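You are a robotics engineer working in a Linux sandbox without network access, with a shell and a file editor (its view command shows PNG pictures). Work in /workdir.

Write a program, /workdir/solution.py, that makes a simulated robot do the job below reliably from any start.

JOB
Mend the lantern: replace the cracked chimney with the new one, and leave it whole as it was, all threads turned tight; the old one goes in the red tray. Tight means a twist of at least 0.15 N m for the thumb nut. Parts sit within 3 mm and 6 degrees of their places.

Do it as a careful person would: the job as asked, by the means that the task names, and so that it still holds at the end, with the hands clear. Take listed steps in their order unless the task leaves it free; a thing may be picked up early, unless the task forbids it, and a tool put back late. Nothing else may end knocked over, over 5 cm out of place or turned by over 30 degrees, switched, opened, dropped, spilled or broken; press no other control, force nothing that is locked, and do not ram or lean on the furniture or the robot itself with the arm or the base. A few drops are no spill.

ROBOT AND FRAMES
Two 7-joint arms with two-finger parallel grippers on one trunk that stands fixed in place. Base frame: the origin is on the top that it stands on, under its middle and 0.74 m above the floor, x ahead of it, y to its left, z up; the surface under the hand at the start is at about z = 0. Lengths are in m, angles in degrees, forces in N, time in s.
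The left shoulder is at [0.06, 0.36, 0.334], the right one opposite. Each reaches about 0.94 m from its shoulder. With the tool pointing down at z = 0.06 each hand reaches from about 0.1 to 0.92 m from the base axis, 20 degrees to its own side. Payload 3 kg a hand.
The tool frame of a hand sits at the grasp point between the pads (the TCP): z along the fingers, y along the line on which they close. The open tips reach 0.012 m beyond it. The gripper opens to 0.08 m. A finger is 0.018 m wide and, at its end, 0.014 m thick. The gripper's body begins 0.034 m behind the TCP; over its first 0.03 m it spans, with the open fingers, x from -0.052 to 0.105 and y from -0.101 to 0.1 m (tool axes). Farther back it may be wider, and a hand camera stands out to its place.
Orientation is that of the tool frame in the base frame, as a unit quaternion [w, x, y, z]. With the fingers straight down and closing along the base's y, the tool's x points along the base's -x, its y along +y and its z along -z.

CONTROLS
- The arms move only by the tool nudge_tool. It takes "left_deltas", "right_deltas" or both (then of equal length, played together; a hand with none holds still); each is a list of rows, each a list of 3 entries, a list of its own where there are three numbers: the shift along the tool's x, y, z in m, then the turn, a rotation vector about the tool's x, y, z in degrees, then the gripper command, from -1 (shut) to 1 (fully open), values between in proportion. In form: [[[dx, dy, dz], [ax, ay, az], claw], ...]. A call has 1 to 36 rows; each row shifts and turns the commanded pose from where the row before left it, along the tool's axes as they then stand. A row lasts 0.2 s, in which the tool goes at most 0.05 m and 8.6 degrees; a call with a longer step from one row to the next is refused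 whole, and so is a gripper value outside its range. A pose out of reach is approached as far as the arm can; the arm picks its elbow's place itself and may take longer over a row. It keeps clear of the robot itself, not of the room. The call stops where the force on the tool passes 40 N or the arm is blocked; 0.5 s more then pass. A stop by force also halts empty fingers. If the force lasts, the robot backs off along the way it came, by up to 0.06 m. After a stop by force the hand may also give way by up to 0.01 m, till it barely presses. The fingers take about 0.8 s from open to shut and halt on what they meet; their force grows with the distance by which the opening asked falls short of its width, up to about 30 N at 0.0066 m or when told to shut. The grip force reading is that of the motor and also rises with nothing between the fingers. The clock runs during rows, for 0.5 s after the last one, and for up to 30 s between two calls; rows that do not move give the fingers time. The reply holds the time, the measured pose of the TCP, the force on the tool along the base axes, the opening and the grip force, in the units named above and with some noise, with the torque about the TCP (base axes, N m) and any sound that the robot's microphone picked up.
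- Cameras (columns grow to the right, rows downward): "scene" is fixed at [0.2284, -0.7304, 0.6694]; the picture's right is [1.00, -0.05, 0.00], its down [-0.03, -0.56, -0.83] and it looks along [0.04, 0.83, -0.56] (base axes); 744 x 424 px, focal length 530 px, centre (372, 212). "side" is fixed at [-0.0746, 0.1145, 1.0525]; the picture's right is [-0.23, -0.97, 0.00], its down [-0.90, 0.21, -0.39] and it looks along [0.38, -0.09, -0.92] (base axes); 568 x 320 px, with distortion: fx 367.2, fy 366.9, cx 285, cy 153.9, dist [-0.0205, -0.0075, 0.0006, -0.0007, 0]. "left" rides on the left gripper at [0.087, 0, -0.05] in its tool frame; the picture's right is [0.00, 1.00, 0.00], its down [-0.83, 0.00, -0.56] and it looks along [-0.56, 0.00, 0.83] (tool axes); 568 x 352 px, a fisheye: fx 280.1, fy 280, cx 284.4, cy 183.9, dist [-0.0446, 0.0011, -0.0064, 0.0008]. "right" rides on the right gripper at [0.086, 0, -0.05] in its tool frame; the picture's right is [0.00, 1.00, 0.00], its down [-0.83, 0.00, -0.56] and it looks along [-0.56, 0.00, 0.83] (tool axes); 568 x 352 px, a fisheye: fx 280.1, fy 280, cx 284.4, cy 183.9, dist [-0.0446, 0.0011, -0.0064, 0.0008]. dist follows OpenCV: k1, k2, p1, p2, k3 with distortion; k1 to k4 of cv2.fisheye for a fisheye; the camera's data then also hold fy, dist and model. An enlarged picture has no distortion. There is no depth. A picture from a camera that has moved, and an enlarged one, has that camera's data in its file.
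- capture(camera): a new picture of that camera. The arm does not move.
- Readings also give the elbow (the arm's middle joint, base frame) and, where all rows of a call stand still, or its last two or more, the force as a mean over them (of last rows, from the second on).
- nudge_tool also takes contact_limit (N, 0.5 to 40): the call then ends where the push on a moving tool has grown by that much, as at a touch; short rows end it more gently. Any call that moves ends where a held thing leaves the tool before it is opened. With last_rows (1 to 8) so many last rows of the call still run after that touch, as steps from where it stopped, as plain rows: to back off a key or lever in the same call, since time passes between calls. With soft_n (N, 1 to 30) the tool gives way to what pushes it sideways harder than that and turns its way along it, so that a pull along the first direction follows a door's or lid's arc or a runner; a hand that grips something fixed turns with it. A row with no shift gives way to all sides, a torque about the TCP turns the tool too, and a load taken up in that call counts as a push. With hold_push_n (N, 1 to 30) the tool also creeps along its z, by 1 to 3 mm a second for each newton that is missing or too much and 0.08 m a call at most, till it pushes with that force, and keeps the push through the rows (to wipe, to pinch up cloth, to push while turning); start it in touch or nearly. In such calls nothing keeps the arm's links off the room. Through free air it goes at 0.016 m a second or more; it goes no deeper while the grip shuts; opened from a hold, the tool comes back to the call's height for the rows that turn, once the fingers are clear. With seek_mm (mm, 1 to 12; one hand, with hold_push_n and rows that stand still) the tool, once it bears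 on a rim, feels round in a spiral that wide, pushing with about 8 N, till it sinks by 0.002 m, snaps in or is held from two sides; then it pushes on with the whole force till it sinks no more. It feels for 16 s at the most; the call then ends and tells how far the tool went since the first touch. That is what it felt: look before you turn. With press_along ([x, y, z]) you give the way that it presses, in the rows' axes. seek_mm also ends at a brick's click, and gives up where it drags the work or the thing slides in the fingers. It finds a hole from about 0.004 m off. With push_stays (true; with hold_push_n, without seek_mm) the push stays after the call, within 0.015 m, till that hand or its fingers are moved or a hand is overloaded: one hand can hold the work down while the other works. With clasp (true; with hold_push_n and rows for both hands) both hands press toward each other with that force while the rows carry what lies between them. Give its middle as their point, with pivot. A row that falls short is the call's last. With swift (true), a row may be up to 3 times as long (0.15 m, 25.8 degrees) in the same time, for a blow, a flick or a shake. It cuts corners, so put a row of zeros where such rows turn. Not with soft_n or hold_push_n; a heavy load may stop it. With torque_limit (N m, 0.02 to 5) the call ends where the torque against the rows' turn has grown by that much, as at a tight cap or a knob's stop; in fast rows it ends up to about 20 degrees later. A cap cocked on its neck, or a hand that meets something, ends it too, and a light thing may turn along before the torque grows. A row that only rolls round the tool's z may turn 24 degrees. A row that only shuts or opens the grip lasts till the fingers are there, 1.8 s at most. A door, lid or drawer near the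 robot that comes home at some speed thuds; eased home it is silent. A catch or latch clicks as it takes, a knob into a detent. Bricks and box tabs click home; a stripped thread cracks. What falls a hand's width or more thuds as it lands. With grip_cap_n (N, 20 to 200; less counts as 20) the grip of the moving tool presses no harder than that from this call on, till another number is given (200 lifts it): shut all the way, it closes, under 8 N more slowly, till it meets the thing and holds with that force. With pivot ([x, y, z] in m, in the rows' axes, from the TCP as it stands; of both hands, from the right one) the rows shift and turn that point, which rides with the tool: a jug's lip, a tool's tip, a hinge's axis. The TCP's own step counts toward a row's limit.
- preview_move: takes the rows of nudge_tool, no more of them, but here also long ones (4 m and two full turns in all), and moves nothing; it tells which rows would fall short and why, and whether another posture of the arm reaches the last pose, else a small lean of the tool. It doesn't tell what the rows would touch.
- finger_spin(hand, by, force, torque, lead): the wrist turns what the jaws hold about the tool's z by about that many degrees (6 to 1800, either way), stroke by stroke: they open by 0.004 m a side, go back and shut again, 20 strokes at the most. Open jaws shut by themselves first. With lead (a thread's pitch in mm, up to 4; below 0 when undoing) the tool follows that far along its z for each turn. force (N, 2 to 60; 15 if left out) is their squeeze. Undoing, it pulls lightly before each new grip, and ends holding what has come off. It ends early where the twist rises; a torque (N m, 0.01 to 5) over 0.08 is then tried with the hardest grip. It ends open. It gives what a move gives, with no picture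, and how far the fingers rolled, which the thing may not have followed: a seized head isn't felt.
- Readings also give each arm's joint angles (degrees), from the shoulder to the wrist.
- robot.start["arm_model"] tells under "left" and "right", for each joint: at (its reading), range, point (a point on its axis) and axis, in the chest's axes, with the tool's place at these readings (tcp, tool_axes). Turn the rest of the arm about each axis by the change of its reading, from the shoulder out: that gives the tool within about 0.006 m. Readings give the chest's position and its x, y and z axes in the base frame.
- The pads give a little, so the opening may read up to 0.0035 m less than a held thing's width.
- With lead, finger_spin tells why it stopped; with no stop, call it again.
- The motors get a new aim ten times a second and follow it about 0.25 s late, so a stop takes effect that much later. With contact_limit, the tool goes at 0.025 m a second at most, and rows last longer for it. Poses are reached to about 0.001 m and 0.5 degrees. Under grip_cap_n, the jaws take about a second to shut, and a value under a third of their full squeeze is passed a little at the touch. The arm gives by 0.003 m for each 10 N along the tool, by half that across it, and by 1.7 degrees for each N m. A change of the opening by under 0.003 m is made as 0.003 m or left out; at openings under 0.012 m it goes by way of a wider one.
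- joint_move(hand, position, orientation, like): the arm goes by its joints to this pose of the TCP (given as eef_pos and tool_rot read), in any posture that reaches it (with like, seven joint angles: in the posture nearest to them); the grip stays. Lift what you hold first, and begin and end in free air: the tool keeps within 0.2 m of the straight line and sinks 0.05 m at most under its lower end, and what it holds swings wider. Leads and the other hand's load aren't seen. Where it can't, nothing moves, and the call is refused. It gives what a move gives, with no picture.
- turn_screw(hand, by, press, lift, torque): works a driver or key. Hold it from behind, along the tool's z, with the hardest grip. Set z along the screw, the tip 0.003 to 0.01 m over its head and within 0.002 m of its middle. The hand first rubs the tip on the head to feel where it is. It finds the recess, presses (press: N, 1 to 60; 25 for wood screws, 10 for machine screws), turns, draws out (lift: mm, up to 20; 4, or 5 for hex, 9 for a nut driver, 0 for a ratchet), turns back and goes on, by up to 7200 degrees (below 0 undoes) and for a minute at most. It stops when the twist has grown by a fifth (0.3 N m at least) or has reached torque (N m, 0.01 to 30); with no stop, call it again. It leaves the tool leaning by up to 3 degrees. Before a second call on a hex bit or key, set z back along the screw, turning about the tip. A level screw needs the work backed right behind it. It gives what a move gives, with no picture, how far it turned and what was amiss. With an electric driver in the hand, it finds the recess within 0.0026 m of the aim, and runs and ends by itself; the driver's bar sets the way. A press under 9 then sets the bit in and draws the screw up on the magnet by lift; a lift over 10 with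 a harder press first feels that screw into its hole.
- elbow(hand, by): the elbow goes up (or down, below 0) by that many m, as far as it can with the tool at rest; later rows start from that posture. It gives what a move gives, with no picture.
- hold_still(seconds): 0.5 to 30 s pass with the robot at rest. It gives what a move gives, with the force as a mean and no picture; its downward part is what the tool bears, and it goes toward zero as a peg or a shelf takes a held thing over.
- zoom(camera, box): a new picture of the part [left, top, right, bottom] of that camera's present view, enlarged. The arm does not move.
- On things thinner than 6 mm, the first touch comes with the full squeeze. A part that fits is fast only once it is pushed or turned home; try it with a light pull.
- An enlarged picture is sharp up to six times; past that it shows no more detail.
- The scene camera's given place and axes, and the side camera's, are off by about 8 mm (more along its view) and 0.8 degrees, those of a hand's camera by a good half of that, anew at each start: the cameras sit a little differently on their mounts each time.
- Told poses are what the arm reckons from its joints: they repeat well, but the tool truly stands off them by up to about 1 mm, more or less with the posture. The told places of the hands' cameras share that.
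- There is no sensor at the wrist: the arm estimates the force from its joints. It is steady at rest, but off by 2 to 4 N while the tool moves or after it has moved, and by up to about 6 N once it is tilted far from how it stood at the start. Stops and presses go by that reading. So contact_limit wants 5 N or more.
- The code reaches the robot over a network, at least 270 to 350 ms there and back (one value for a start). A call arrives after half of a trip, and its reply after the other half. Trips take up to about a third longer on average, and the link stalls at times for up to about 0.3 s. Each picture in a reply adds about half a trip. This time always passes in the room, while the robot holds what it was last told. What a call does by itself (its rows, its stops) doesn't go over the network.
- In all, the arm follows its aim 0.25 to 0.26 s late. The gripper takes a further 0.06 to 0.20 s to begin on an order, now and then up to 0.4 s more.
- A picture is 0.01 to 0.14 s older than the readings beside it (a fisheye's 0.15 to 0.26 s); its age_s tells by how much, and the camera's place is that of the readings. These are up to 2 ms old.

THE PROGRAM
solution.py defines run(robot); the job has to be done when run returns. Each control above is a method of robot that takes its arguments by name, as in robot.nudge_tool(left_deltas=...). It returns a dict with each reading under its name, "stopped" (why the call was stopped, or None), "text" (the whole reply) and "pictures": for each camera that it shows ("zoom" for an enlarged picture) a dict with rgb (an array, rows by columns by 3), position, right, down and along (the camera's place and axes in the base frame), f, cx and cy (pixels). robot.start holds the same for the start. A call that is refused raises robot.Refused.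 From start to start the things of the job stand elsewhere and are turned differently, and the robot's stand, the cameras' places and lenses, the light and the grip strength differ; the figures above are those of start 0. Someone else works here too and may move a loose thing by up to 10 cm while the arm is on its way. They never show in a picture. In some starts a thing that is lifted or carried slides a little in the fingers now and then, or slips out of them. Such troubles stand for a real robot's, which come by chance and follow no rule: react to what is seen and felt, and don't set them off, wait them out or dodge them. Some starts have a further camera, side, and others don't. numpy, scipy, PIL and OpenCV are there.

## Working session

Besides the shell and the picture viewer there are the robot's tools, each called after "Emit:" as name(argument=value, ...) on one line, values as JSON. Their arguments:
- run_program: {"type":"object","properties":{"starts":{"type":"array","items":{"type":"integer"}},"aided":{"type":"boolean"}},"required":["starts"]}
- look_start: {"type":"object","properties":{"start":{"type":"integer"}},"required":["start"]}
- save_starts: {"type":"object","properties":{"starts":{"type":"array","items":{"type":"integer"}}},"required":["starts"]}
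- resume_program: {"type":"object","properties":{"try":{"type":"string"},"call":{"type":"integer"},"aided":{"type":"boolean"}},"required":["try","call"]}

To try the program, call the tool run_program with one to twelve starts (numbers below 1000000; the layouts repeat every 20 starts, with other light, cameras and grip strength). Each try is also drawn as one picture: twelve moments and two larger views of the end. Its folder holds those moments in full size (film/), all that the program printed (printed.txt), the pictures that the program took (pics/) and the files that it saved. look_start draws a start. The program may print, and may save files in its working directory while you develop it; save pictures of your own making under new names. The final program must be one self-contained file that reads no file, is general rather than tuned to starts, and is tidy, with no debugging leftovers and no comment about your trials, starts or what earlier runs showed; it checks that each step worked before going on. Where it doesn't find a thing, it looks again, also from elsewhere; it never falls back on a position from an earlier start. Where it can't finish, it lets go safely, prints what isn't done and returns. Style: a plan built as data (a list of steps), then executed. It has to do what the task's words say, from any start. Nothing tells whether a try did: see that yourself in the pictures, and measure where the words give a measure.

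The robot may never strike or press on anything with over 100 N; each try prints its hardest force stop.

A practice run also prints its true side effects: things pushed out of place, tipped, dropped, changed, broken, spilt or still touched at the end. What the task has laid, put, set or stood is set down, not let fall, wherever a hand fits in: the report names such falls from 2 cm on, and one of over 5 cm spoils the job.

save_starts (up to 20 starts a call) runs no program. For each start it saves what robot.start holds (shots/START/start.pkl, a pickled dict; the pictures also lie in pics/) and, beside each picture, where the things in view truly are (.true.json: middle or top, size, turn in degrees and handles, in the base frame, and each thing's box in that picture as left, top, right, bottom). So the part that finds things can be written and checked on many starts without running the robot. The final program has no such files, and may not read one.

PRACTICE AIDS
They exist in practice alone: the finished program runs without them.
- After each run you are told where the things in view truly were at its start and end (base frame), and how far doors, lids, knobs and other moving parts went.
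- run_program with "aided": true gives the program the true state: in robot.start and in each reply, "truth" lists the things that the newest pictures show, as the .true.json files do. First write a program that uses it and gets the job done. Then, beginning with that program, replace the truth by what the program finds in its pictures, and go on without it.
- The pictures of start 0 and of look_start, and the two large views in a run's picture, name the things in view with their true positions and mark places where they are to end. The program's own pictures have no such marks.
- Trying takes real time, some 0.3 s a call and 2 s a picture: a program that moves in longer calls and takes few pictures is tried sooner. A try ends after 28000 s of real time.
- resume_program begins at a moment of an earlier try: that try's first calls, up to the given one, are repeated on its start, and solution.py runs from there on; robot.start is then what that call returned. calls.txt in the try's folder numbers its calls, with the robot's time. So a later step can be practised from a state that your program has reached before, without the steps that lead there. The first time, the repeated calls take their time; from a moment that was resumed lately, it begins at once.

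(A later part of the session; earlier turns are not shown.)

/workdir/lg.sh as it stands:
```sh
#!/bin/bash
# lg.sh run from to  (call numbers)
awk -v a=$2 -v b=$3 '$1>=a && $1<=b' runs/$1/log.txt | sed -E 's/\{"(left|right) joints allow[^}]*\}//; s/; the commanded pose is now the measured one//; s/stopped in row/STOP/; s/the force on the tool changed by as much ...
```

Emit:
run_program(starts=[52,53,54,55,56,57,58,59,60,61,62,63], aided=true)

```text
start 52: the program ran to its end; ended at 736 s after 323 calls; force stops 0; side effects: lant cracked was dropped, not set down; picture: runs/026_start52/film.png
truly, at the start (base frame, m): lantern foot middle [0.505, -0.111, 0.077], turned 71.0 degrees; new chimney middle [0.411, 0.19, 0.067], turned 97.0 degrees; lantern hood middle [0.505, -0.111, 0.179], turned 71.0 degrees; thumb nut middle [0.487, -0.164, 0.153], turned 71.0 degrees; thumb nut middle [0.524, -0.058, 0.153], turned 71.0 degrees; cracked chimney middle [0.505, -0.111, 0.08], turned 71.0 degrees; red tray top [0.378, -0.378, 0.005], turned 105.0 degrees; red tray middle [0.378, -0.378, 0.015], turned 105.0 degrees; spares tray middle [0.445, 0.164, 0.006], turned 97.0 degrees
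truly, at the end (base frame, m): lantern foot middle [0.505, -0.11, 0.077], turned 72.0 degrees; new chimney middle [0.411, 0.19, 0.067], turned 97.0 degrees; lantern hood middle [0.67, -0.492, 0.037], turned 18.0 degrees; thumb nut middle [0.65, 0.3, 0.007], turned -5.0 degrees; thumb nut middle [0.67, -0.281, 0.007], turned -14.0 degrees; cracked chimney middle [0.321, -0.334, 0.049], turned 61.0 degrees; red tray top [0.378, -0.378, 0.005], turned 105.0 degrees; red tray middle [0.378, -0.378, 0.015], turned 105.0 degrees; lantern leaflet middle [0.176, -0.039, 0.133], turned 88.0 degrees
  drop first thumb nut [ 0.62 -0.2   0.29]
lay the first thumb nut aside: the first thumb nut has left the fingers
lay the first thumb nut aside: the right hand does not get to its place: stopped in row 2 (right hand): the arm was blocked (forearm on something outside); the commanded pose is now the measured one
lay the first thumb nut aside: the right hand does not get to its place: stopped in row 2 (right hand): the arm was blocked (forearm on something outside); the commanded pose is now the measured one
lay the first thumb nut aside: the left hand does not get to its place: out of reach
  drop hood [ 0.64 -0.42  0.24]
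take off the hood and lay it aside: the hood has left the fingers
  drop cracked chimney [ 0.38 -0.37  0.19]
stand the cracked chimney in the red tray: the cracked chimney has left the fingers
stand the cracked chimney in the red tray: the left hand does not get to its place: out of reach
stand the cracked chimney in the red tray: the left hand does not get to its place: out of reach
stand the cracked chimney in the red tray: the left hand does not get to its place: out of reach
stand the cracked chimney in the red tray: the left hand does not get to its place: out of reach
Not done: stand the cracked chimney in the red tray; seat the new chimney in the lantern; put the hood back on; start the first thumb nut on its stud; screw the first thumb nut down; start the second thumb nut on its stud; screw the second thumb nut down; turn the second thumb nut tight; turn the first thumb nut tight; see that the cracked chimney is in the red tray; take the hands clear.

start 53: the program ran to its end; ended at 1595 s after 738 calls; force stops 0; side effects: none; picture: runs/026_start53/film.png
truly, at the start (base frame, m): lantern foot middle [0.456, 0.123, 0.077], turned 156.0 degrees; new chimney middle [0.171, -0.008, 0.067], turned -178.0 degrees; lantern hood middle [0.456, 0.123, 0.179], turned 156.0 degrees; thumb nut middle [0.507, 0.1, 0.153], turned 156.0 degrees; thumb nut middle [0.405, 0.146, 0.153], turned 156.0 degrees; cracked chimney middle [0.456, 0.123, 0.08], turned 156.0 degrees; red tray top [0.73, -0.022, 0.005], turned 179.0 degrees; lantern leaflet middle [0.373, -0.242, 0.133], turned -169.0 degrees; red tray middle [0.73, -0.022, 0.015], turned 179.0 degrees
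truly, at the end (base frame, m): lantern foot middle [0.453, 0.119, 0.077], turned 160.0 degrees; new chimney middle [0.454, 0.118, 0.08], turned -115.0 degrees; lantern hood middle [0.453, 0.117, 0.179], turned 160.0 degrees; thumb nut middle [0.505, 0.099, 0.153], turned -122.0 degrees; thumb nut middle [0.4, 0.138, 0.153], turned 94.0 degrees; cracked chimney middle [0.732, -0.022, 0.067], turned 109.0 degrees; red tray top [0.731, -0.022, 0.005], turned 179.0 degrees
  drop hood [0.67 0.18 0.24]
take off the hood and lay it aside: the hood has left the fingers
  drop cracked chimney [ 0.72 -0.02  0.19]
stand the cracked chimney in the red tray: the cracked chimney has left the fingers
start the first thumb nut on its stud: the first thumb nut is not seen where it should be
start the first thumb nut on its stud: the right hand does not get to its place: it does not settle
  drop first thumb nut [0.48 0.13 0.29]
start the first thumb nut on its stud: the first thumb nut has left the fingers
start the first thumb nut on its stud: the right hand does not get to its place: stopped in row 2 (right hand): the force on the tool changed by as much as was asked; the commanded pose now lies on the row's line, as far along as the tool got
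The lantern is mended.

start 54: the program ran to its end; ended at 776 s after 364 calls; force stops 0; side effects: none; picture: runs/026_start54/film.png
truly, at the start (base frame, m): lantern foot middle [0.459, 0.113, 0.077], turned 146.0 degrees; new chimney middle [0.195, -0.018, 0.067], turned -173.0 degrees; lantern hood middle [0.459, 0.113, 0.179], turned 146.0 degrees; thumb nut middle [0.505, 0.081, 0.153], turned 146.0 degrees; thumb nut middle [0.412, 0.144, 0.153], turned 146.0 degrees; cracked chimney middle [0.459, 0.113, 0.08], turned 146.0 degrees; red tray top [0.742, 0.04, 0.005], turned 159.0 degrees; lantern leaflet middle [0.38, -0.245, 0.133], turned 177.0 degrees; red tray middle [0.742, 0.04, 0.015], turned 159.0 degrees
truly, at the end (base frame, m): lantern foot middle [0.458, 0.112, 0.077], turned 145.0 degrees; new chimney middle [0.459, 0.112, 0.08], turned -148.0 degrees; lantern hood middle [0.549, 0.241, 0.017], turned 138.0 degrees; thumb nut middle [0.62, 0.291, 0.007], turned 175.0 degrees; thumb nut middle [0.61, 0.04, 0.007], turned 171.0 degrees; cracked chimney middle [0.742, 0.037, 0.067], turned 165.0 degrees; red tray top [0.742, 0.04, 0.005], turned 159.0 degrees
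  drop hood [0.46 0.12 0.24]
put the hood back on: the hood has left the fingers
put the hood back on: the hood is not seen where it should be
put the hood back on: the hood is not seen where it should be
put the hood back on: the hood is not seen where it should be
put the hood back on: the hood is not seen where it should be
Not done: put the hood back on; start the first thumb nut on its stud; screw the first thumb nut down; start the second thumb nut on its stud; screw the second thumb nut down; turn the second thumb nut tight; turn the first thumb nut tight; see that the cracked chimney is in the red tray; take the hands clear.

start 55: the program ran to its end; ended at 292 s after 145 calls; force stops 0; side effects: none; picture: runs/026_start55/film.png
truly, at the start (base frame, m): lantern foot middle [0.507, -0.029, 0.077], turned 56.0 degrees; new chimney middle [0.406, 0.222, 0.067], turned 83.0 degrees; lantern hood middle [0.507, -0.029, 0.179], turned 56.0 degrees; thumb nut middle [0.475, -0.076, 0.153], turned 56.0 degrees; thumb nut middle [0.538, 0.017, 0.153], turned 56.0 degrees; cracked chimney middle [0.507, -0.029, 0.08], turned 56.0 degrees; red tray top [0.423, -0.334, 0.005], turned 107.0 degrees; spares tray middle [0.432, 0.188, 0.006], turned 83.0 degrees; red tray middle [0.423, -0.334, 0.015], turned 107.0 degrees
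truly, at the end (base frame, m): lantern foot middle [0.51, -0.028, 0.077], turned 58.0 degrees; new chimney middle [0.406, 0.222, 0.067], turned 83.0 degrees; lantern hood middle [0.51, -0.028, 0.179], turned 58.0 degrees; thumb nut middle [0.48, -0.076, 0.153], turned 58.0 degrees; thumb nut middle [0.539, 0.019, 0.159], turned -126.0 degrees; cracked chimney middle [0.51, -0.028, 0.08], turned 59.0 degrees; red tray top [0.423, -0.334, 0.005], turned 107.0 degrees; blender jug middle [0.16, -0.825, 0.438], turned 90.0 degrees; blender speed dial middle [0.252, -0.85, 0.27], turned to 0.0 degrees (shut 0.0, open 120.0); breakfast plate middle [0.405, -0.83, 0.196], turned 180.0 degrees; blender middle [0.16, -0.85, 0.26], turned 90.0 degrees
truly, parts that move: blender speed dial turns from 0 (shut) to 120 (open) degrees: 0 at the start, 0 to 0 on the way, 0 at the end
lay the first thumb nut aside: the right arm was stopped: stopped in row 3 (right hand): the held thing left the tool; the commanded pose is now the measured one
lay the first thumb nut aside: the first thumb nut is not seen where it should be
lay the first thumb nut aside: the first thumb nut is not seen where it should be
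lay the first thumb nut aside: the first thumb nut is not seen where it should be
lay the first thumb nut aside: the first thumb nut is not seen where it should be
Not done: lay the first thumb nut aside; unscrew the second thumb nut; lay the second thumb nut aside; take off the hood and lay it aside; stand the cracked chimney in the red tray; seat the new chimney in the lantern; put the hood back on; start the first thumb nut on its stud; screw the first thumb nut down; start the second thumb nut on its stud; screw the second thumb nut down; turn the second thumb nut tight; turn the first thumb nut tight; see that the cracked chimney is in the red tray; take the hands clear.

start 56: the program ran to its end; ended at 548 s after 247 calls; force stops 0; side effects: none; picture: runs/026_start56/film.png
truly, at the start (base frame, m): lantern foot middle [0.209, 0.04, 0.077], turned -76.0 degrees; new chimney middle [0.35, -0.26, 0.067], turned -79.0 degrees; lantern hood middle [0.209, 0.04, 0.179], turned -76.0 degrees; thumb nut middle [0.196, 0.094, 0.153], turned -76.0 degrees; thumb nut middle [0.222, -0.015, 0.153], turned -76.0 degrees; cracked chimney middle [0.209, 0.04, 0.08], turned -76.0 degrees; red tray top [0.329, 0.277, 0.005], turned -81.0 degrees; lantern leaflet middle [0.595, -0.07, 0.133], turned -86.0 degrees; spares tray middle [0.315, -0.236, 0.006], turned -79.0 degrees
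truly, at the end (base frame, m): lantern foot middle [0.209, 0.039, 0.077], turned -77.0 degrees; new chimney middle [0.35, -0.26, 0.067], turned -79.0 degrees; lantern hood middle [0.223, 0.038, 0.183], turned -83.0 degrees; thumb nut middle [0.37, -0.05, 0.007], turned 0.0 degrees; thumb nut middle [0.296, 0.033, 0.007], turned -66.0 degrees; cracked chimney middle [0.208, 0.04, 0.08], turned -77.0 degrees; red tray top [0.329, 0.277, 0.005], turned -81.0 degrees; blender jug middle [0.59, 0.775, 0.438], turned -90.0 degrees; blender speed dial middle [0.497, 0.8, 0.27], turned to 0.0 degrees (shut 0.0, open 120.0); breakfast plate middle [0.345, 0.78, 0.196], turned 0.0 degrees; blender lid middle [0.59, 0.8, 0.547], turned -90.0 degrees; blender middle [0.59, 0.8, 0.26], turned -90.0 degrees
truly, parts that move: blender speed dial turns from 0 (shut) to 120 (open) degrees: 0 at the start, 0 to 0 on the way, 0 at the end
  drop second thumb nut [0.3  0.06 0.29]
lay the second thumb nut aside: the second thumb nut has left the fingers
lay the second thumb nut aside: the left hand does not get to its place: stopped in row 1 (left hand): the force on the tool changed by as much as was asked; the commanded pose now lies on the row's line, as far along as the tool got
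lay the second thumb nut aside: the right hand does not get to its place: stopped in row 2 (right hand): the force on the tool changed by as much as was asked; the commanded pose now lies on the row's line, as far along as the tool got
lay the second thumb nut aside: the left hand does not get to its place: stopped in row 2 (left hand): the force on the tool changed by as much as was asked; the commanded pose now lies on the row's line, as far along as the tool got
lay the second thumb nut aside: the right hand does not get to its place: stopped in row 1 (right hand): the force on the tool changed by as much as was asked; the commanded pose now lies on the row's line, as far along as the tool got
Not done: lay the second thumb nut aside; take off the hood and lay it aside; stand the cracked chimney in the red tray; seat the new chimney in the lantern; put the hood back on; start the first thumb nut on its stud; screw the first thumb nut down; start the second thumb nut on its stud; screw the second thumb nut down; turn the second thumb nut tight; turn the first thumb nut tight; see that the cracked chimney is in the red tray; take the hands clear.

start 57: the program ran to its end; ended at 755 s after 363 calls; force stops 0; side effects: none; picture: runs/026_start57/film.png
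truly, at the start (base frame, m): lantern foot middle [0.579, 0.01, 0.077], turned 114.0 degrees; new chimney middle [0.419, 0.319, 0.067], turned 76.0 degrees; lantern hood middle [0.579, 0.01, 0.179], turned 114.0 degrees; thumb nut middle [0.602, -0.041, 0.153], turned 114.0 degrees; thumb nut middle [0.557, 0.061, 0.153], turned 114.0 degrees; cracked chimney middle [0.579, 0.01, 0.08], turned 114.0 degrees; red tray top [0.432, -0.233, 0.005], turned 115.0 degrees; red tray middle [0.432, -0.233, 0.015], turned 115.0 degrees; spares tray middle [0.441, 0.283, 0.006], turned 76.0 degrees
truly, at the end (base frame, m): 
truly, parts that move: blender speed dial turns from 0 (shut) to 120 (open) degrees: 0 at the start, 0 to 0 on the way, 0 at the end
  drop new chimney [0.47 0.22 0.19]
seat the new chimney in the lantern: the new chimney has left the fingers
seat the new chimney in the lantern: the new chimney is not seen where it should be
seat the new chimney in the lantern: the left hand does not get to its place: out of reach
seat the new chimney in the lantern: the left hand does not get to its place: out of reach
seat the new chimney in the lantern: the left hand does not get to its place: out of reach
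Not done: seat the new chimney in the lantern; put the hood back on; start the first thumb nut on its stud; screw the first thumb nut down; start the second thumb nut on its stud; screw the second thumb nut down; turn the second thumb nut tight; turn the first thumb nut tight; see that the cracked chimney is in the red tray; take the hands clear.

start 58: the program ran to its end; ended at 1813 s after 857 calls; force stops 0; side effects: none; picture: runs/026_start58/film.png
truly, at the start (base frame, m): lantern foot middle [0.442, -0.095, 0.077], turned 89.0 degrees; new chimney middle [0.417, 0.23, 0.067], turned 76.0 degrees; lantern hood middle [0.442, -0.095, 0.179], turned 89.0 degrees; thumb nut middle [0.441, -0.151, 0.153], turned 89.0 degrees; thumb nut middle [0.443, -0.039, 0.153], turned 89.0 degrees; cracked chimney middle [0.442, -0.095, 0.08], turned 89.0 degrees; red tray top [0.341, -0.318, 0.005], turned 82.0 degrees; spares tray middle [0.438, 0.194, 0.006], turned 76.0 degrees; red tray middle [0.341, -0.318, 0.015], turned 82.0 degrees
truly, at the end (base frame, m): lantern foot middle [0.427, -0.098, 0.077], turned 79.0 degrees; new chimney middle [0.428, -0.098, 0.08], turned 5.0 degrees; lantern hood middle [0.427, -0.097, 0.179], turned 78.0 degrees; thumb nut middle [0.417, -0.153, 0.153], turned -130.0 degrees; thumb nut middle [0.438, -0.043, 0.153], turned 124.0 degrees; cracked chimney middle [0.337, -0.321, 0.067], turned 89.0 degrees; red tray top [0.34, -0.319, 0.005], turned 82.0 degrees; blender speed dial middle [0.252, -0.85, 0.27], turned to 0.0 degrees (shut 0.0, open 120.0); breakfast plate middle [0.405, -0.83, 0.196], turned 180.0 degrees; blender middle [0.16, -0.85, 0.26], turned 90.0 degrees
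truly, parts that move: blender speed dial turns from 0 (shut) to 120 (open) degrees: 0 at the start, 0 to 0 on the way, 0 at the end
  drop first thumb nut [ 0.47 -0.07  0.29]
lay the first thumb nut aside: the first thumb nut has left the fingers
lay the first thumb nut aside: the spot is not bare
  drop second thumb nut [0.64 0.02 0.29]
lay the second thumb nut aside: the second thumb nut has left the fingers
  drop hood [0.63 0.33 0.24]
take off the hood and lay it aside: the hood has left the fingers
  drop hood [0.65 0.37 0.03]
put the hood back on: the hood has left the fingers
put the hood back on: the left arm was stopped: stopped in row 5 (left hand): the held thing left the tool; the commanded pose is now the measured one
  drop second thumb nut [0.65 0.03 0.14]
start the second thumb nut on its stud: the second thumb nut has left the fingers
start the second thumb nut on its stud: the second thumb nut has left the fingers
start the second thumb nut on its stud: the spot is not bare
The lantern is mended.

start 59: the program ran to its end; ended at 1419 s after 675 calls; force stops 0; side effects: none; picture: runs/026_start59/film.png
truly, at the start (base frame, m): lantern foot middle [0.512, -0.117, 0.077], turned 119.0 degrees; new chimney middle [0.412, 0.122, 0.067], turned 90.0 degrees; lantern hood middle [0.512, -0.117, 0.179], turned 119.0 degrees; thumb nut middle [0.539, -0.166, 0.153], turned 119.0 degrees; thumb nut middle [0.485, -0.068, 0.153], turned 119.0 degrees; cracked chimney middle [0.512, -0.117, 0.08], turned 119.0 degrees; red tray top [0.436, -0.351, 0.005], turned 101.0 degrees; red tray middle [0.436, -0.351, 0.015], turned 101.0 degrees; spares tray middle [0.442, 0.092, 0.006], turned 90.0 degrees; lantern leaflet middle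 [0.214, -0.021, 0.133], turned 87.0 degrees
truly, at the end (base frame, m): lantern foot middle [0.512, -0.117, 0.077], turned 120.0 degrees; new chimney middle [0.512, -0.118, 0.08], turned 21.0 degrees; lantern hood middle [0.512, -0.118, 0.179], turned 120.0 degrees; thumb nut middle [0.54, -0.165, 0.153], turned 17.0 degrees; thumb nut middle [0.484, -0.069, 0.153], turned -164.0 degrees; cracked chimney middle [0.439, -0.35, 0.067], turned 106.0 degrees; red tray top [0.436, -0.351, 0.005], turned 101.0 degrees; blender jug middle [0.16, -0.875, 0.438], turned 90.0 degrees
  drop second thumb nut [0.63 0.06 0.29]
lay the second thumb nut aside: the second thumb nut has left the fingers
  drop cracked chimney [ 0.48 -0.22  0.19]
stand the cracked chimney in the red tray: the cracked chimney has left the fingers
  drop new chimney [0.45 0.02 0.19]
seat the new chimney in the lantern: the new chimney has left the fingers
The lantern is mended.

start 60: the program ran to its end; ended at 345 s after 172 calls; force stops 0; side effects: none; picture: runs/026_start60/film.png
truly, at the start (base frame, m): lantern foot middle [0.21, 0.037, 0.077], turned -95.0 degrees; new chimney middle [0.341, -0.267, 0.067], turned -102.0 degrees; lantern hood middle [0.21, 0.037, 0.179], turned -95.0 degrees; thumb nut middle [0.214, 0.092, 0.153], turned -95.0 degrees; thumb nut middle [0.205, -0.019, 0.153], turned -95.0 degrees; cracked chimney middle [0.21, 0.037, 0.08], turned -95.0 degrees; red tray top [0.363, 0.279, 0.005], turned -105.0 degrees; lantern leaflet middle [0.595, -0.075, 0.133], turned -93.0 degrees; red tray middle [0.363, 0.279, 0.015], turned -105.0 degrees
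truly, at the end (base frame, m): lantern foot middle [0.212, 0.038, 0.077], turned -97.0 degrees; new chimney middle [0.341, -0.267, 0.067], turned -102.0 degrees; lantern hood middle [0.212, 0.038, 0.179], turned -97.0 degrees; thumb nut middle [0.228, 0.081, 0.153], turned -96.0 degrees; thumb nut middle [0.206, -0.018, 0.153], turned -97.0 degrees; cracked chimney middle [0.213, 0.038, 0.08], turned -97.0 degrees; red tray top [0.363, 0.279, 0.005], turned -105.0 degrees; breakfast plate middle [0.345, 0.78, 0.196], turned 0.0 degrees
truly, parts that move: blender speed dial turns from 0 (shut) to 120 (open) degrees: 0 at the start, 0 to 0 on the way, 0 at the end
  drop first thumb nut [0.23 0.08 0.29]
lay the first thumb nut aside: the first thumb nut has left the fingers
lay the first thumb nut aside: the first thumb nut is not seen where it should be
lay the first thumb nut aside: the first thumb nut is not seen where it should be
lay the first thumb nut aside: the first thumb nut is not seen where it should be
lay the first thumb nut aside: the first thumb nut is not seen where it should be
Not done: lay the first thumb nut aside; unscrew the second thumb nut; lay the second thumb nut aside; take off the hood and lay it aside; stand the cracked chimney in the red tray; seat the new chimney in the lantern; put the hood back on; start the first thumb nut on its stud; screw the first thumb nut down; start the second thumb nut on its stud; screw the second thumb nut down; turn the second thumb nut tight; turn the first thumb nut tight; see that the cracked chimney is in the red tray; take the hands clear.

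start 61: the program ran to its end; ended at 1379 s after 697 calls; force stops 0; side effects: none; picture: runs/026_start61/film.png
truly, at the start (base frame, m): lantern foot middle [0.403, 0.015, 0.077], turned 72.0 degrees; new chimney middle [0.4, 0.274, 0.067], turned 94.0 degrees; lantern hood middle [0.403, 0.015, 0.179], turned 72.0 degrees; thumb nut middle [0.385, -0.039, 0.153], turned 72.0 degrees; thumb nut middle [0.42, 0.068, 0.153], turned 72.0 degrees; cracked chimney middle [0.403, 0.015, 0.08], turned 72.0 degrees; red tray top [0.415, -0.243, 0.005], turned 91.0 degrees; red tray middle [0.415, -0.243, 0.015], turned 91.0 degrees
truly, at the end (base frame, m): lantern foot middle [0.4, 0.015, 0.077], turned 74.0 degrees; new chimney middle [0.4, 0.014, 0.08], turned 12.0 degrees; lantern hood middle [0.4, 0.015, 0.179], turned 74.0 degrees; thumb nut middle [0.385, -0.038, 0.153], turned 150.0 degrees; thumb nut middle [0.415, 0.069, 0.153], turned 148.0 degrees; cracked chimney middle [0.415, -0.243, 0.067], turned 79.0 degrees; red tray top [0.415, -0.243, 0.005], turned 91.0 degrees; blender jug middle [0.16, -0.775, 0.438], turned 90.0 degrees; blender speed dial middle [0.253, -0.8, 0.27], turned to 0.0 degrees (shut 0.0, open 120.0); breakfast plate middle [0.405, -0.78, 0.196], turned -180.0 degrees; blender middle [0.16, -0.8, 0.26], turned 90.0 degrees; blender plug middle [0.017, -0.72, 0.28], turned 90.0 degrees
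truly, parts that move: blender speed dial turns from 0 (shut) to 120 (open) degrees: 0 at the start, 0 to 0 on the way, 0 at the end
  drop new chimney [0.4  0.28 0.04]
seat the new chimney in the lantern: the new chimney has left the fingers
  drop hood [0.61 0.29 0.29]
put the hood back on: the hood has left the fingers
start the first thumb nut on its stud: the first thumb nut has left the fingers
start the first thumb nut on its stud: the first thumb nut has left the fingers
The lantern is mended.

start 62: the program ran to its end; ended at 1076 s after 491 calls; force stops 0; side effects: none; picture: runs/026_start62/film.png
truly, at the start (base frame, m): lantern foot middle [0.575, -0.105, 0.077], turned 57.0 degrees; new chimney middle [0.396, 0.235, 0.067], turned 79.0 degrees; lantern hood middle [0.575, -0.105, 0.179], turned 57.0 degrees; thumb nut middle [0.545, -0.152, 0.153], turned 57.0 degrees; thumb nut middle [0.605, -0.058, 0.153], turned 57.0 degrees; cracked chimney middle [0.575, -0.105, 0.08], turned 57.0 degrees; red tray top [0.385, -0.3, 0.005], turned 87.0 degrees; red tray middle [0.385, -0.3, 0.015], turned 87.0 degrees; spares tray middle [0.42, 0.2, 0.006], turned 79.0 degrees
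truly, at the end (base frame, m): lantern foot middle [0.578, -0.103, 0.077], turned 60.0 degrees; new chimney middle [0.578, -0.104, 0.08], turned 78.0 degrees; lantern hood middle [0.352, -0.121, 0.017], turned 156.0 degrees; thumb nut middle [0.701, 0.21, 0.007], turned -21.0 degrees; thumb nut middle [0.671, 0.09, 0.007], turned 149.0 degrees; cracked chimney middle [0.386, -0.301, 0.067], turned 22.0 degrees; red tray top [0.385, -0.301, 0.005], turned 87.0 degrees; blender jug middle [0.16, -0.825, 0.438], turned 90.0 degrees; blender speed dial middle [0.252, -0.85, 0.27], turned to 0.0 degrees (shut 0.0, open 120.0); breakfast plate middle [0.405, -0.83, 0.196], turned 180.0 degrees; blender middle [0.16, -0.85, 0.26], turned 90.0 degrees
truly, parts that move: blender speed dial turns from 0 (shut) to 120 (open) degrees: 0 at the start, 0 to 0 on the way, 0 at the end
  drop first thumb nut [ 0.61 -0.05  0.25]
lay the first thumb nut aside: the first thumb nut has left the fingers
  drop second thumb nut [0.7  0.21 0.29]
lay the second thumb nut aside: the second thumb nut has left the fingers
  drop new chimney [0.39 0.24 0.15]
seat the new chimney in the lantern: the new chimney has left the fingers
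  drop hood [ 0.54 -0.12  0.24]
put the hood back on: the hood has left the fingers
put the hood back on: the hood is not seen where it should be
put the hood back on: the hood is not seen where it should be
put the hood back on: the hood is not seen where it should be
put the hood back on: the hood is not seen where it should be
Not done: put the hood back on; start the first thumb nut on its stud; screw the first thumb nut down; start the second thumb nut on its stud; screw the second thumb nut down; turn the second thumb nut tight; turn the first thumb nut tight; see that the cracked chimney is in the red tray; take the hands clear.

start 63: the program ran to its end; ended at 743 s after 341 calls; force stops 0; side effects: none; picture: runs/026_start63/film.png
truly, at the start (base frame, m): lantern foot middle [0.329, 0.024, 0.077], turned -88.0 degrees; new chimney middle [0.362, -0.263, 0.067], turned -97.0 degrees; lantern hood middle [0.329, 0.024, 0.179], turned -88.0 degrees; thumb nut middle [0.327, 0.08, 0.153], turned -88.0 degrees; thumb nut middle [0.331, -0.032, 0.153], turned -88.0 degrees; cracked chimney middle [0.329, 0.024, 0.08], turned -88.0 degrees; red tray top [0.31, 0.281, 0.005], turned -70.0 degrees; lantern leaflet middle [0.609, -0.003, 0.133], turned -76.0 degrees; red tray middle [0.31, 0.281, 0.015], turned -70.0 degrees; blender plug middle [0.733, 0.72, 0.28], turned -90.0 degrees
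truly, at the end (base frame, m): lantern foot middle [0.326, 0.024, 0.077], turned -90.0 degrees; new chimney middle [0.362, -0.263, 0.067], turned -97.0 degrees; lantern hood middle [0.456, 0.092, 0.017], turned -66.0 degrees; thumb nut middle [0.472, -0.419, 0.007], turned -30.0 degrees; thumb nut middle [0.61, 0.349, 0.007], turned 87.0 degrees; cracked chimney middle [0.325, 0.024, 0.08], turned -90.0 degrees; red tray top [0.31, 0.281, 0.005], turned -70.0 degrees; blender jug middle [0.59, 0.775, 0.438], turned -90.0 degrees; blender speed dial middle [0.497, 0.8, 0.27], turned to 0.0 degrees (shut 0.0, open 120.0); breakfast plate middle [0.345, 0.78, 0.196], turned 0.0 degrees; blender middle [0.59, 0.8, 0.26], turned -90.0 degrees
truly, parts that move: blender speed dial turns from 0 (shut) to 120 (open) degrees: 0 at the start, 0 to 0 on the way, 0 at the end
  drop first thumb nut [ 0.45 -0.34  0.29]
lay the first thumb nut aside: the first thumb nut has left the fingers
lay the first thumb nut aside: the right hand does not get to its place: stopped in row 1 (right hand): the force on the tool changed by as much as was asked; the commanded pose now lies on the row's line, as far along as the tool got
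  drop second thumb nut [0.45 0.14 0.29]
lay the second thumb nut aside: the second thumb nut has left the fingers
lay the second thumb nut aside: the left arm was stopped: stopped in row 6 (left hand): the held thing left the tool; the commanded pose is now the measured one
take off the hood and lay it aside: the hood is not seen where it should be
take off the hood and lay it aside: the fingers did not close on the hood
take off the hood and lay it aside: the fingers did not close on the hood
take off the hood and lay it aside: the hood is not seen where it should be
take off the hood and lay it aside: the hood is not seen where it should be
Not done: take off the hood and lay it aside; stand the cracked chimney in the red tray; seat the new chimney in the lantern; put the hood back on; start the first thumb nut on its stud; screw the first thumb nut down; start the second thumb nut on its stud; screw the second thumb nut down; turn the second thumb nut tight; turn the first thumb nut tight; see that the cracked chimney is in the red tray; take the hands clear.
```

```bash
cd /workdir; n=$(grep -n "TROUBLE" runs/026_start55/log.txt | head -1 | awk -F: '{print $2}' | awk '{print $1}'); ./lg.sh 026_start55 $((n-2)) $((n+14)) 150; echo; n=$(grep "INJECT" runs/026_start60/log.txt | head -1 | awk '{print $1}'); ./lg.sh 026_start60 $((n+4)) $((n+22)) 150 | grep -v SPOT
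```

```text
 106 218.3 r 9 [540.0,19.2,192.2] y10.4 j7=32.7 F [-0.5,1.2,0.5] Tz 0.02 gap 0.0227 38.0 
 107 218.3 FIT stud pic 48 q=1.00 [541.5,20.0,144.7,0.0] moved [1.1,0.4,-1.3,0.0] err [1.8,0.6,-1.3] -58 tilt 0.0
 107 218.3 ===== lay the first thumb nut aside
 107 218.3 SPOT left 50 [710.0,160.0,0.0] -92
 107 218.3 SPOT right 50 [700.0,-170.0,0.0] 62
 107 218.3 SPOT right 50 [700.0,-170.0,0.0] 62
 108 220.5 r 4 [539.7,18.8,241.4] y10.4 j7=31.6 F [-1.3,1.6,0.8] Tz -0.05 gap 0.0 29.6 STOP 3 (right hand): the held thing left the tool 
 108 220.5 TROUBLE the right arm was stopped: STOP 3 (right hand): the held thing left the tool
 109 221.7 r 1 d[0.0] [539.6,18.6,241.3] y10.4 j7=31.5 F [0.1,1.5,2.9] Tz 0.0 gap 0.012 0.0 
 110 222.9 r 2 [539.6,19.3,301.8] y10.4 j7=30.5 F [0.7,0.8,-0.2] Tz 0.02 gap 0.012 0.0 
 111 225.7 r 10 [539.7,19.6,370.3] y83.4 j7=-42.1 F [0.1,1.4,0.5] Tz -0.04 gap 0.012 0.0 
 112 225.7 SCAN NUT [49] [529.7,116.7]:0.63 [417.2,-65.8]:0.62 [467.2,-78.3]:0.62
 112 225.7 SCAN NUT [49] [539.7,16.7,146.0,0.0]:0.76 [482.2,-73.3,146.0,0.0]:0.70 [394.7,71.7,146.0,0.0]:0.62
 113 225.7 FIT upturned pic 50 q=0.45 [540.6,23.2,143.4,0.0] moved [0.8,6.6,-2.6,0.0] err [1.6,4.2,-8.6] -54 tilt 0.0
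 113 225.7 FIT upturned pic 50 q=0.44 [540.6,23.6,142.5,0.0] moved [0.9,6.9,-3.5,0.0] err [1.6,4.6,-9.5] -54 tilt 0.0
 113 225.7 FIT on_edge pic 50 q=0.42 [540.2,24.6,140.5,-90.7] moved [0.5,8.0,-5.5,-90.7] err [1.2,5.6,-11.5] 35 tilt 0.0
 113 225.7 FIT on_edge pic 50 q=0.42 [540.3,27.3,132.6,-91.4] moved [0.6,10.6,-13.4,-91.4] err [1.3,8.3,-19.4] 35 tilt 0.0
 113 225.7 FIT nut pic 50 q=0.99 [540.3,21.0,150.7,0.0] moved [0.5,4.3,4.7,0.0] err [1.3,2.0,-1.3] -54 tilt 0.0
 113 225.7 FIT nut pic 50 q=0.99 [540.2,20.7,151.5,0.0] moved [0.5,4.0,5.5,0.0] err [1.2,1.7,-0.5] -54 tilt 0.0
 113 225.7 FIT nut pic 50 q=0.60 [541.8,25.9,148.2,0.0,-6.6,17.4] moved [2.1,9.2,2.2,0.0] err [2.8,6.9,-3.8] -54 tilt 0.0
 113 225.7 FIT nut pic 50 q=0.66 [542.8,29.0,137.4,0.0,-6.2,14.3] moved [3.0,12.4,-8.6,0.0] err [3.8,10.0,-14.6] -54 tilt 0.0
 114 229.6 r 4 [540.5,21.1,302.0] y55.9 j7=-13.7 F [-0.1,1.9,0.7] Tz 0.02 gap 0.012 0.0 
 115 229.6 FIT upturned pic 51 q=0.43 [540.2,20.2,152.4,0.0] moved [-0.0,-0.8,1.8,0.0] err [1.2,1.2,0.4] -54 tilt 0.0
 115 229.6 FIT upturned pic 51 q=0.44 [541.7,22.2,146.0,0.0] moved [1.4,1.2,-4.6,0.0] err [2.7,3.2,-6.0] -54 tilt 0.0
 115 229.6 FIT on_edge pic 51 q=0.47 [540.0,21.5,146.4,82.2] moved [-0.3,0.6,-4.3,82.2] err [1.0,2.5,-5.6] 28 tilt 0.0
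 115 229.6 FIT on_edge pic 51 q=0.43 [543.4,23.3,139.9,40.7] moved [3.1,2.4,-10.8,40.7] err [4.4,4.3,-12.1] -13 tilt 0.0
 115 229.6 FIT nut pic 51 q=0.94 [540.4,20.4,151.2,0.0] moved [0.1,-0.5,0.6,0.0] err [1.4,1.4,-0.8] -54 tilt 0.0
 115 229.6 FIT nut pic 51 q=0.97 [540.2,20.2,151.8,0.0] moved [-0.0,-0.7,1.2,0.0] err [1.2,1.2,-0.2] -54 tilt 0.0
 115 229.6 FIT nut pic 51 q=0.87 [540.6,20.7,150.0,0.0,0.5,-0.7] moved [0.3,-0.3,-0.6,0.0] err [1.6,1.7,-2.0] -54 tilt 0.0
 115 229.6 FIT nut pic 51 q=0.45 [547.4,29.3,136.6,0.0,-11.6,14.3] moved [7.2,8.4,-14.0,0.0] err [8.4,10.3,-15.4] -54 tilt 0.0
 115 229.6 SPOT left 50 [710.0,160.0,0.0] -92
 115 229.6 SPOT right 50 [700.0,-170.0,0.0] 62
 116 232.8 r 2 [506.8,-28.3,302.3] y55.7 j7=-17.9 F [-0.5,2.2,-0.2] Tz 0.07 gap 0.012 0.0 
 117 232.8 FIT hood pic 52 q=0.81 [511.1,-26.9,142.3,57.7,-0.1,-0.1] moved [4.0,1.2,-0.0,2.1] err [1.1,1.1,0.3] -0 tilt 0.0
 117 232.8 FIT hood pic 52 q=0.82 [511.1,-26.9,142.3,57.7,-0.1,-0.1] moved [4.0,1.2,-0.0,2.1] err [1.1,1.1,0.3] -0 tilt 0.0
 118 234.8 r 2 [542.6,23.2,302.0] y57.6 j7=-15.1 F [-0.4,0.9,1.7] Tz 0.07 gap 0.012 0.1 
 119 234.8 FIT upturned pic 53 q=0.42 [540.4,20.3,152.7,0.0] moved [-2.0,-2.5,1.5,0.0] err [1.4,1.3,0.7] -54 tilt 0.0
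 119 234.8 FIT upturned pic 53 q=0.41 [540.6,20.5,152.2,0.0] moved [-1.8,-2.3,1.0,0.0] err [1.6,1.5,0.2] -54 tilt 0.0
 119 234.8 FIT on_edge pic 53 q=0.48 [542.0,21.3,145.4,36.3] moved [-0.4,-1.5,-5.8,36.3] err [3.0,2.3,-6.6] -18 tilt 0.0
 119 234.8 FIT on_edge pic 53 q=0.47 [543.4,23.7,140.0,46.9] moved [1.0,0.9,-11.3,46.9] err [4.4,4.7,-12.0] -7 tilt 0.0
 119 234.8 FIT nut pic 53 q=0.94 [540.5,20.5,151.6,0.0] moved [-1.9,-2.3,0.4,0.0] err [1.5,1.5,-0.4] -54 tilt 0.0
 119 234.8 FIT nut pic 53 q=0.97 [540.4,20.3,152.2,0.0] moved [-2.0,-2.5,1.0,0.0] err [1.4,1.3,0.2] -54 tilt 0.0
 119 234.8 FIT nut pic 53 q=0.88 [540.7,20.8,150.5,0.0,0.4,-0.6] moved [-1.7,-2.1,-0.7,0.0] err [1.7,1.8,-1.5] -54 tilt 0.0
 119 234.8 FIT nut pic 53 q=0.52 [546.2,30.8,153.3,0.0,-29.2,41.2] moved [3.8,8.0,2.1,0.0] err [7.2,11.8,1.3] -54 tilt 0.0
 120 238.1 r 1 d[0.0] [542.3,23.1,301.6] y57.7 j7=-15.4 F [1.9,-0.2,0.4] Tz 0.07 gap 0.0321 0.1 
 121 244.3 r 14 cl9 [542.4,22.5,166.3] y57.7 j7=-12.0 F [0.9,1.5,1.7] Tz 0.17 gap 0.0321 0.0 
 122 244.3 FIT nut pic 54 q=0.43 [540.3,21.4,151.6,0.0] moved [-0.2,0.8,-0.1,0.0] err [1.3,2.4,-0.4] -54 tilt 0.0
 122 244.3 TROUBLE the first thumb nut is not seen where it should be

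 126 252.3 r 10 [227.2,80.9,370.6] y114.3 j7=-52.8 F [1.9,-1.1,-1.1] Tz -0.09 gap 0.012 0.0 
 127 252.3 SCAN NUT [51] [159.8,153.9]:0.72 [137.3,-36.1]:0.60 [239.8,143.9]:0.55
 127 252.3 SCAN NUT [51] [57.3,41.4,146.0,0.0]:0.78 [209.8,-16.1,146.0,0.0]:0.78 [54.8,-33.6,146.0,0.0]:0.73
 128 252.3 FIT on_edge pic 52 q=0.47 [66.3,29.9,149.2,89.6] moved [8.9,-11.5,3.2,89.6] err [-139.7,47.9,3.2] 7 tilt 0.0
 128 252.3 FIT on_edge pic 52 q=0.50 [68.4,29.7,151.8,89.5] moved [11.1,-11.7,5.8,89.5] err [-137.6,47.7,5.8] 7 tilt 0.0
 128 252.3 FIT nut pic 52 q=0.19 [61.3,38.0,147.7,0.0] moved [4.0,-3.4,1.7,0.0] err [-144.7,56.0,1.7] -83 tilt 0.0
 128 252.3 FIT nut pic 52 q=0.19 [49.7,39.2,133.4,0.0] moved [-7.6,-2.2,-12.6,0.0] err [-156.3,57.2,-12.6] -83 tilt 0.0
 128 252.3 FIT nut pic 52 q=0.23 [52.3,35.6,149.6,0.0,-26.4,3.9] moved [-5.0,-5.8,3.6,0.0] err [-153.7,53.6,3.6] -83 tilt 0.0
 128 252.3 FIT nut pic 52 q=0.23 [40.0,36.6,135.2,0.0,-24.8,3.7] moved [-17.3,-4.8,-10.8,0.0] err [-166.0,54.6,-10.8] -83 tilt 0.0
 128 252.3 TROUBLE the first thumb nut is not seen there
 129 252.3 FIT nut pic 53 q=0.26 [61.7,-33.4,148.0,0.0] moved [6.9,0.2,2.0,0.0] err [-144.3,-15.4,2.0] -83 tilt 0.0
 129 252.3 FIT nut pic 53 q=0.25 [51.0,-33.9,134.9,0.0] moved [-3.8,-0.2,-11.1,0.0] err [-155.0,-15.9,-11.1] -83 tilt 0.0
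 129 252.3 FIT nut pic 53 q=0.23 [47.0,-33.7,142.3,0.0,-28.3,-5.9] moved [-7.8,-0.1,-3.7,0.0] err [-159.0,-15.7,-3.7] -83 tilt 0.0
 129 252.3 FIT nut pic 53 q=0.26 [41.2,-34.6,135.6,0.0,-27.9,-7.9] moved [-13.6,-0.9,-10.4,0.0] err [-164.8,-16.6,-10.4] -83 tilt 0.0
 129 252.3 TROUBLE the first thumb nut is not seen there
 130 252.3 FIT nut pic 54 q=0.15 [156.6,155.6,-2.1,0.0] moved [-3.2,1.8,-2.1,0.0] err [-71.4,74.6,-148.1] -84 tilt 0.0
 130 252.3 FIT nut pic 54 q=0.14 [153.7,159.7,-12.5,0.0] moved [-6.2,5.9,-12.5,0.0] err [-74.3,78.7,-158.5] -84 tilt 0.0
 130 252.3 FIT nut pic 54 q=0.14 [158.6,157.3,-3.6,0.0,-17.4,4.2] moved [-1.2,3.4,-3.6,0.0] err [-69.4,76.3,-149.6] -84 tilt 0.0
 130 252.3 FIT nut pic 54 q=0.16 [162.2,153.9,6.3,0.0,-28.5,4.7] moved [2.4,0.1,6.3,0.0] err [-65.8,72.9,-139.7] -84 tilt 0.0
 130 252.3 TROUBLE the first thumb nut is not seen there
 131 252.3 FIT nut pic 55 q=0.11 [133.8,-36.6,-2.1,0.0] moved [-3.5,-0.4,-2.1,0.0] err [-72.2,-18.6,-148.1] -83 tilt 0.0
 131 252.3 FIT nut pic 55 q=0.11 [131.1,-37.5,-10.0,0.0] moved [-6.2,-1.4,-10.0,0.0] err [-74.9,-19.5,-156.0] -83 tilt 0.0
 131 252.3 FIT nut pic 55 q=0.12 [137.0,-35.3,0.0,0.0,-18.1,4.9] moved [-0.3,0.9] err [-69.0,-17.3,-146.0] -83 tilt 0.0
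 131 252.3 FIT nut pic 55 q=0.12 [137.1,-35.2,0.2,0.0,-18.2,5.2] moved [-0.2,0.9,0.2,0.0] err [-68.9,-17.2,-145.8] -83 tilt 0.0
 131 252.3 TROUBLE the first thumb nut is not seen there
 132 252.3 FIT nut pic 56 q=0.13 [239.8,144.0,2.1,0.0] moved [-0.0,0.2,2.1,0.0] err [11.8,63.0,-143.9] -84 tilt 0.0
 132 252.3 FIT nut pic 56 q=0.13 [239.9,142.5,6.2,0.0] moved [0.1,-1.4,6.2,0.0] err [11.9,61.5,-139.8] -84 tilt 0.0
 132 252.3 FIT nut pic 56 q=0.12 [235.6,141.8,3.6,0.0,19.9,-15.3] moved [-4.2,-2.1,3.6,0.0] err [7.6,60.8,-142.4] -84 tilt 0.0
 132 252.3 FIT nut pic 56 q=0.15 [233.7,141.6,10.9,0.0,32.0,0.7] moved [-6.1,-2.3,10.9,0.0] err [5.7,60.6,-135.1] -84 tilt 0.0
 132 252.3 TROUBLE the first thumb nut is not seen there
 133 252.3 FIT nut pic 57 q=0.16 [280.2,237.6,-2.0,0.0] moved [2.9,-6.3,-2.0,0.0] err [52.2,156.6,-148.0] -84 tilt 0.0
 133 252.3 FIT nut pic 57 q=0.20 [273.5,229.8,12.5,0.0] moved [-3.9,-14.1,12.5,0.0] err [45.5,148.8,-133.5] -84 tilt 0.0
 133 252.3 FIT nut pic 57 q=0.20 [270.7,235.4,3.7,0.0,25.9,-1.1] moved [-6.6,-8.5,3.7,0.0] err [42.7,154.4,-142.3] -84 tilt 0.0
 133 252.3 FIT nut pic 57 q=0.19 [270.2,230.9,12.4,0.0,27.8,-0.3] moved [-7.2,-12.9,12.4,0.0] err [42.2,149.9,-133.6] -84 tilt 0.0
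 133 252.3 TROUBLE the first thumb nut is not seen there
 134 267.0 r 12 [227.2,81.1,369.8] y-155.8 j7=-139.7 F [1.2,0.2,-1.5] Tz 0.17 gap 0.012 0.1 
 135 267.0 SCAN NUT [58] [197.3,-98.6]:0.68 [137.3,101.4]:0.67 [274.8,223.9]:0.66
 135 267.0 SCAN NUT [58] [67.3,-13.6,146.0,0.0]:0.77 [72.3,76.4,146.0,0.0]:0.74 [227.3,83.9,146.0,0.0]:0.68
 136 267.0 FIT nut pic 59 q=0.16 [75.6,-13.9,148.1,0.0] moved [8.3,-0.3,2.1,0.0] err [-130.4,4.1,2.1] -83 tilt 0.0
 136 267.0 FIT nut pic 59 q=0.11 [61.4,-19.8,132.6,0.0] moved [-5.9,-6.1,-13.4,0.0] err [-144.6,-1.8,-13.4] -83 tilt 0.0
 136 267.0 FIT nut pic 59 q=0.14 [56.3,-24.1,142.7,0.0,-22.6,-21.0] moved [-11.0,-10.5,-3.3,0.0] err [-149.7,-6.1,-3.3] -83 tilt 0.0
 136 267.0 FIT nut pic 59 q=0.14 [55.5,-24.4,142.0,0.0,-21.9,-20.7] moved [-11.8,-10.8,-4.0,0.0] err [-150.5,-6.4,-4.0] -83 tilt 0.0
 136 267.0 TROUBLE the first thumb nut is not seen there
 137 267.0 FIT nut pic 60 q=0.12 [76.5,79.8,148.2,0.0] moved [4.2,3.4,2.2,0.0] err [-151.5,-1.2,2.2] -84 tilt 0.0
 137 267.0 FIT nut pic 60 q=0.12 [79.1,80.3,151.0,0.0] moved [6.7,3.9,5.0,0.0] err [-148.9,-0.7,5.0] -84 tilt 0.0
 137 267.0 FIT nut pic 60 q=0.23 [73.5,65.3,146.0,0.0,-30.4,-8.6] moved [1.2,-11.1,-0.0,0.0] err [-154.5,-15.7,-0.0] -84 tilt 0.0
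 137 267.0 FIT nut pic 60 q=0.16 [54.5,67.0,135.2,0.0,-27.4,1.8] moved [-17.9,-9.3,-10.8,0.0] err [-151.5,85.0,-10.8] -83 tilt 0.0
 137 267.0 TROUBLE the first thumb nut is not seen there
 138 267.0 FIT nut pic 61 q=0.17 [196.8,-103.0,-2.2,0.0] moved [-0.5,-4.3,-2.2,0.0] err [-9.2,-85.0,-148.2] -83 tilt 0.0
 138 267.0 FIT nut pic 61 q=0.15 [193.7,-107.4,-10.4,0.0] moved [-3.6,-8.8,-10.4,0.0] err [-12.3,-89.4,-156.4] -83 tilt 0.0
 138 267.0 FIT nut pic 61 q=0.15 [190.5,-105.8,-3.7,0.0,25.3,-9.6] moved [-6.9,-7.2,-3.7,0.0] err [-15.5,-87.8,-149.7] -83 tilt 0.0
 138 267.0 FIT nut pic 61 q=0.15 [188.7,-109.9,-11.3,0.0,25.1,-8.9] moved [-8.6,-11.3,-11.3,0.0] err [-17.3,-91.9,-157.3] -83 tilt 0.0
 138 267.0 TROUBLE the first thumb nut is not seen there
 139 267.0 FIT upturned pic 62 q=0.42 [224.6,79.3,137.7,0.0] moved [-2.7,-4.6,-8.3,0.0] err [-3.4,-1.7,-8.3] -84 tilt 0.0
 139 267.0 FIT nut pic 62 q=0.95 [226.9,80.3,145.6,0.0] moved [-0.5,-3.6,-0.4,0.0] err [-1.1,-0.7,-0.4] -84 tilt 0.0
 139 267.0 FIT nut pic 62 q=0.94 [226.8,80.3,145.5,0.0] moved [-0.5,-3.6,-0.5,0.0] err [-1.2,-0.7,-0.5] -84 tilt 0.0
 139 267.0 FIT nut pic 62 q=0.70 [222.5,77.3,140.8,0.0,12.4,-10.0] moved [-4.8,-6.6,-5.2,0.0] err [-5.5,-3.7,-5.2] -84 tilt 0.0
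 139 267.0 FIT nut pic 62 q=0.76 [221.8,76.9,137.6,0.0,11.3,-9.4] moved [-5.5,-6.9,-8.4,0.0] err [-6.2,-4.1,-8.4] -84 tilt 0.0
 140 279.4 r 17 [227.1,79.8,301.7] y69.0 j7=-8.2 F [0.9,0.8,0.5] Tz 0.18 gap 0.012 0.1 
 141 279.4 FIT upturned pic 63 q=0.46 [225.5,74.5,160.4,0.0] moved [-1.4,-5.9,14.8,0.0] err [-2.5,-6.5,14.4] -84 tilt 0.0
 141 279.4 FIT nut pic 63 q=0.70 [227.7,80.6,147.5,0.0] moved [0.9,0.3,1.9,0.0] err [-0.3,-0.4,1.5] -84 tilt 0.0
 141 279.4 FIT nut pic 63 q=0.70 [227.7,80.5,147.6,0.0] moved [0.9,0.2,2.0,0.0] err [-0.3,-0.5,1.6] -84 tilt 0.0
 141 279.4 FIT nut pic 63 q=0.63 [229.1,82.1,152.1,0.0,-7.1,18.0] moved [2.2,1.8,6.5,0.0] err [1.1,1.1,6.1] -84 tilt 0.0
 141 279.4 FIT nut pic 63 q=0.46 [226.5,77.2,159.3,0.0,-3.2,9.7] moved [-0.4,-3.1,13.7,0.0] err [-1.5,-3.8,13.3] -84 tilt 0.0
 142 283.0 r 2 [210.1,35.9,301.7] y85.1 j7=-28.1 F [-0.4,0.0,-1.5] Tz -0.04 gap 0.012 0.1 
 143 283.0 FIT hood pic 64 q=0.79 [212.7,37.9,141.7,83.1,-0.0,0.0] moved [2.7,1.4,0.1,-1.9] err [0.7,-0.1,-0.3] 0 tilt 0.0
 143 283.0 FIT hood pic 64 q=0.79 [212.7,37.9,141.7,83.1,-0.0,0.1] moved [2.7,1.4,0.1,-1.9] err [0.7,-0.1,-0.3] 0 tilt 0.0
 144 285.2 r 3 [232.0,80.9,302.1] y66.3 j7=-5.6 F [1.3,-1.6,-1.5] Tz 0.15 gap 0.012 0.0 
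```

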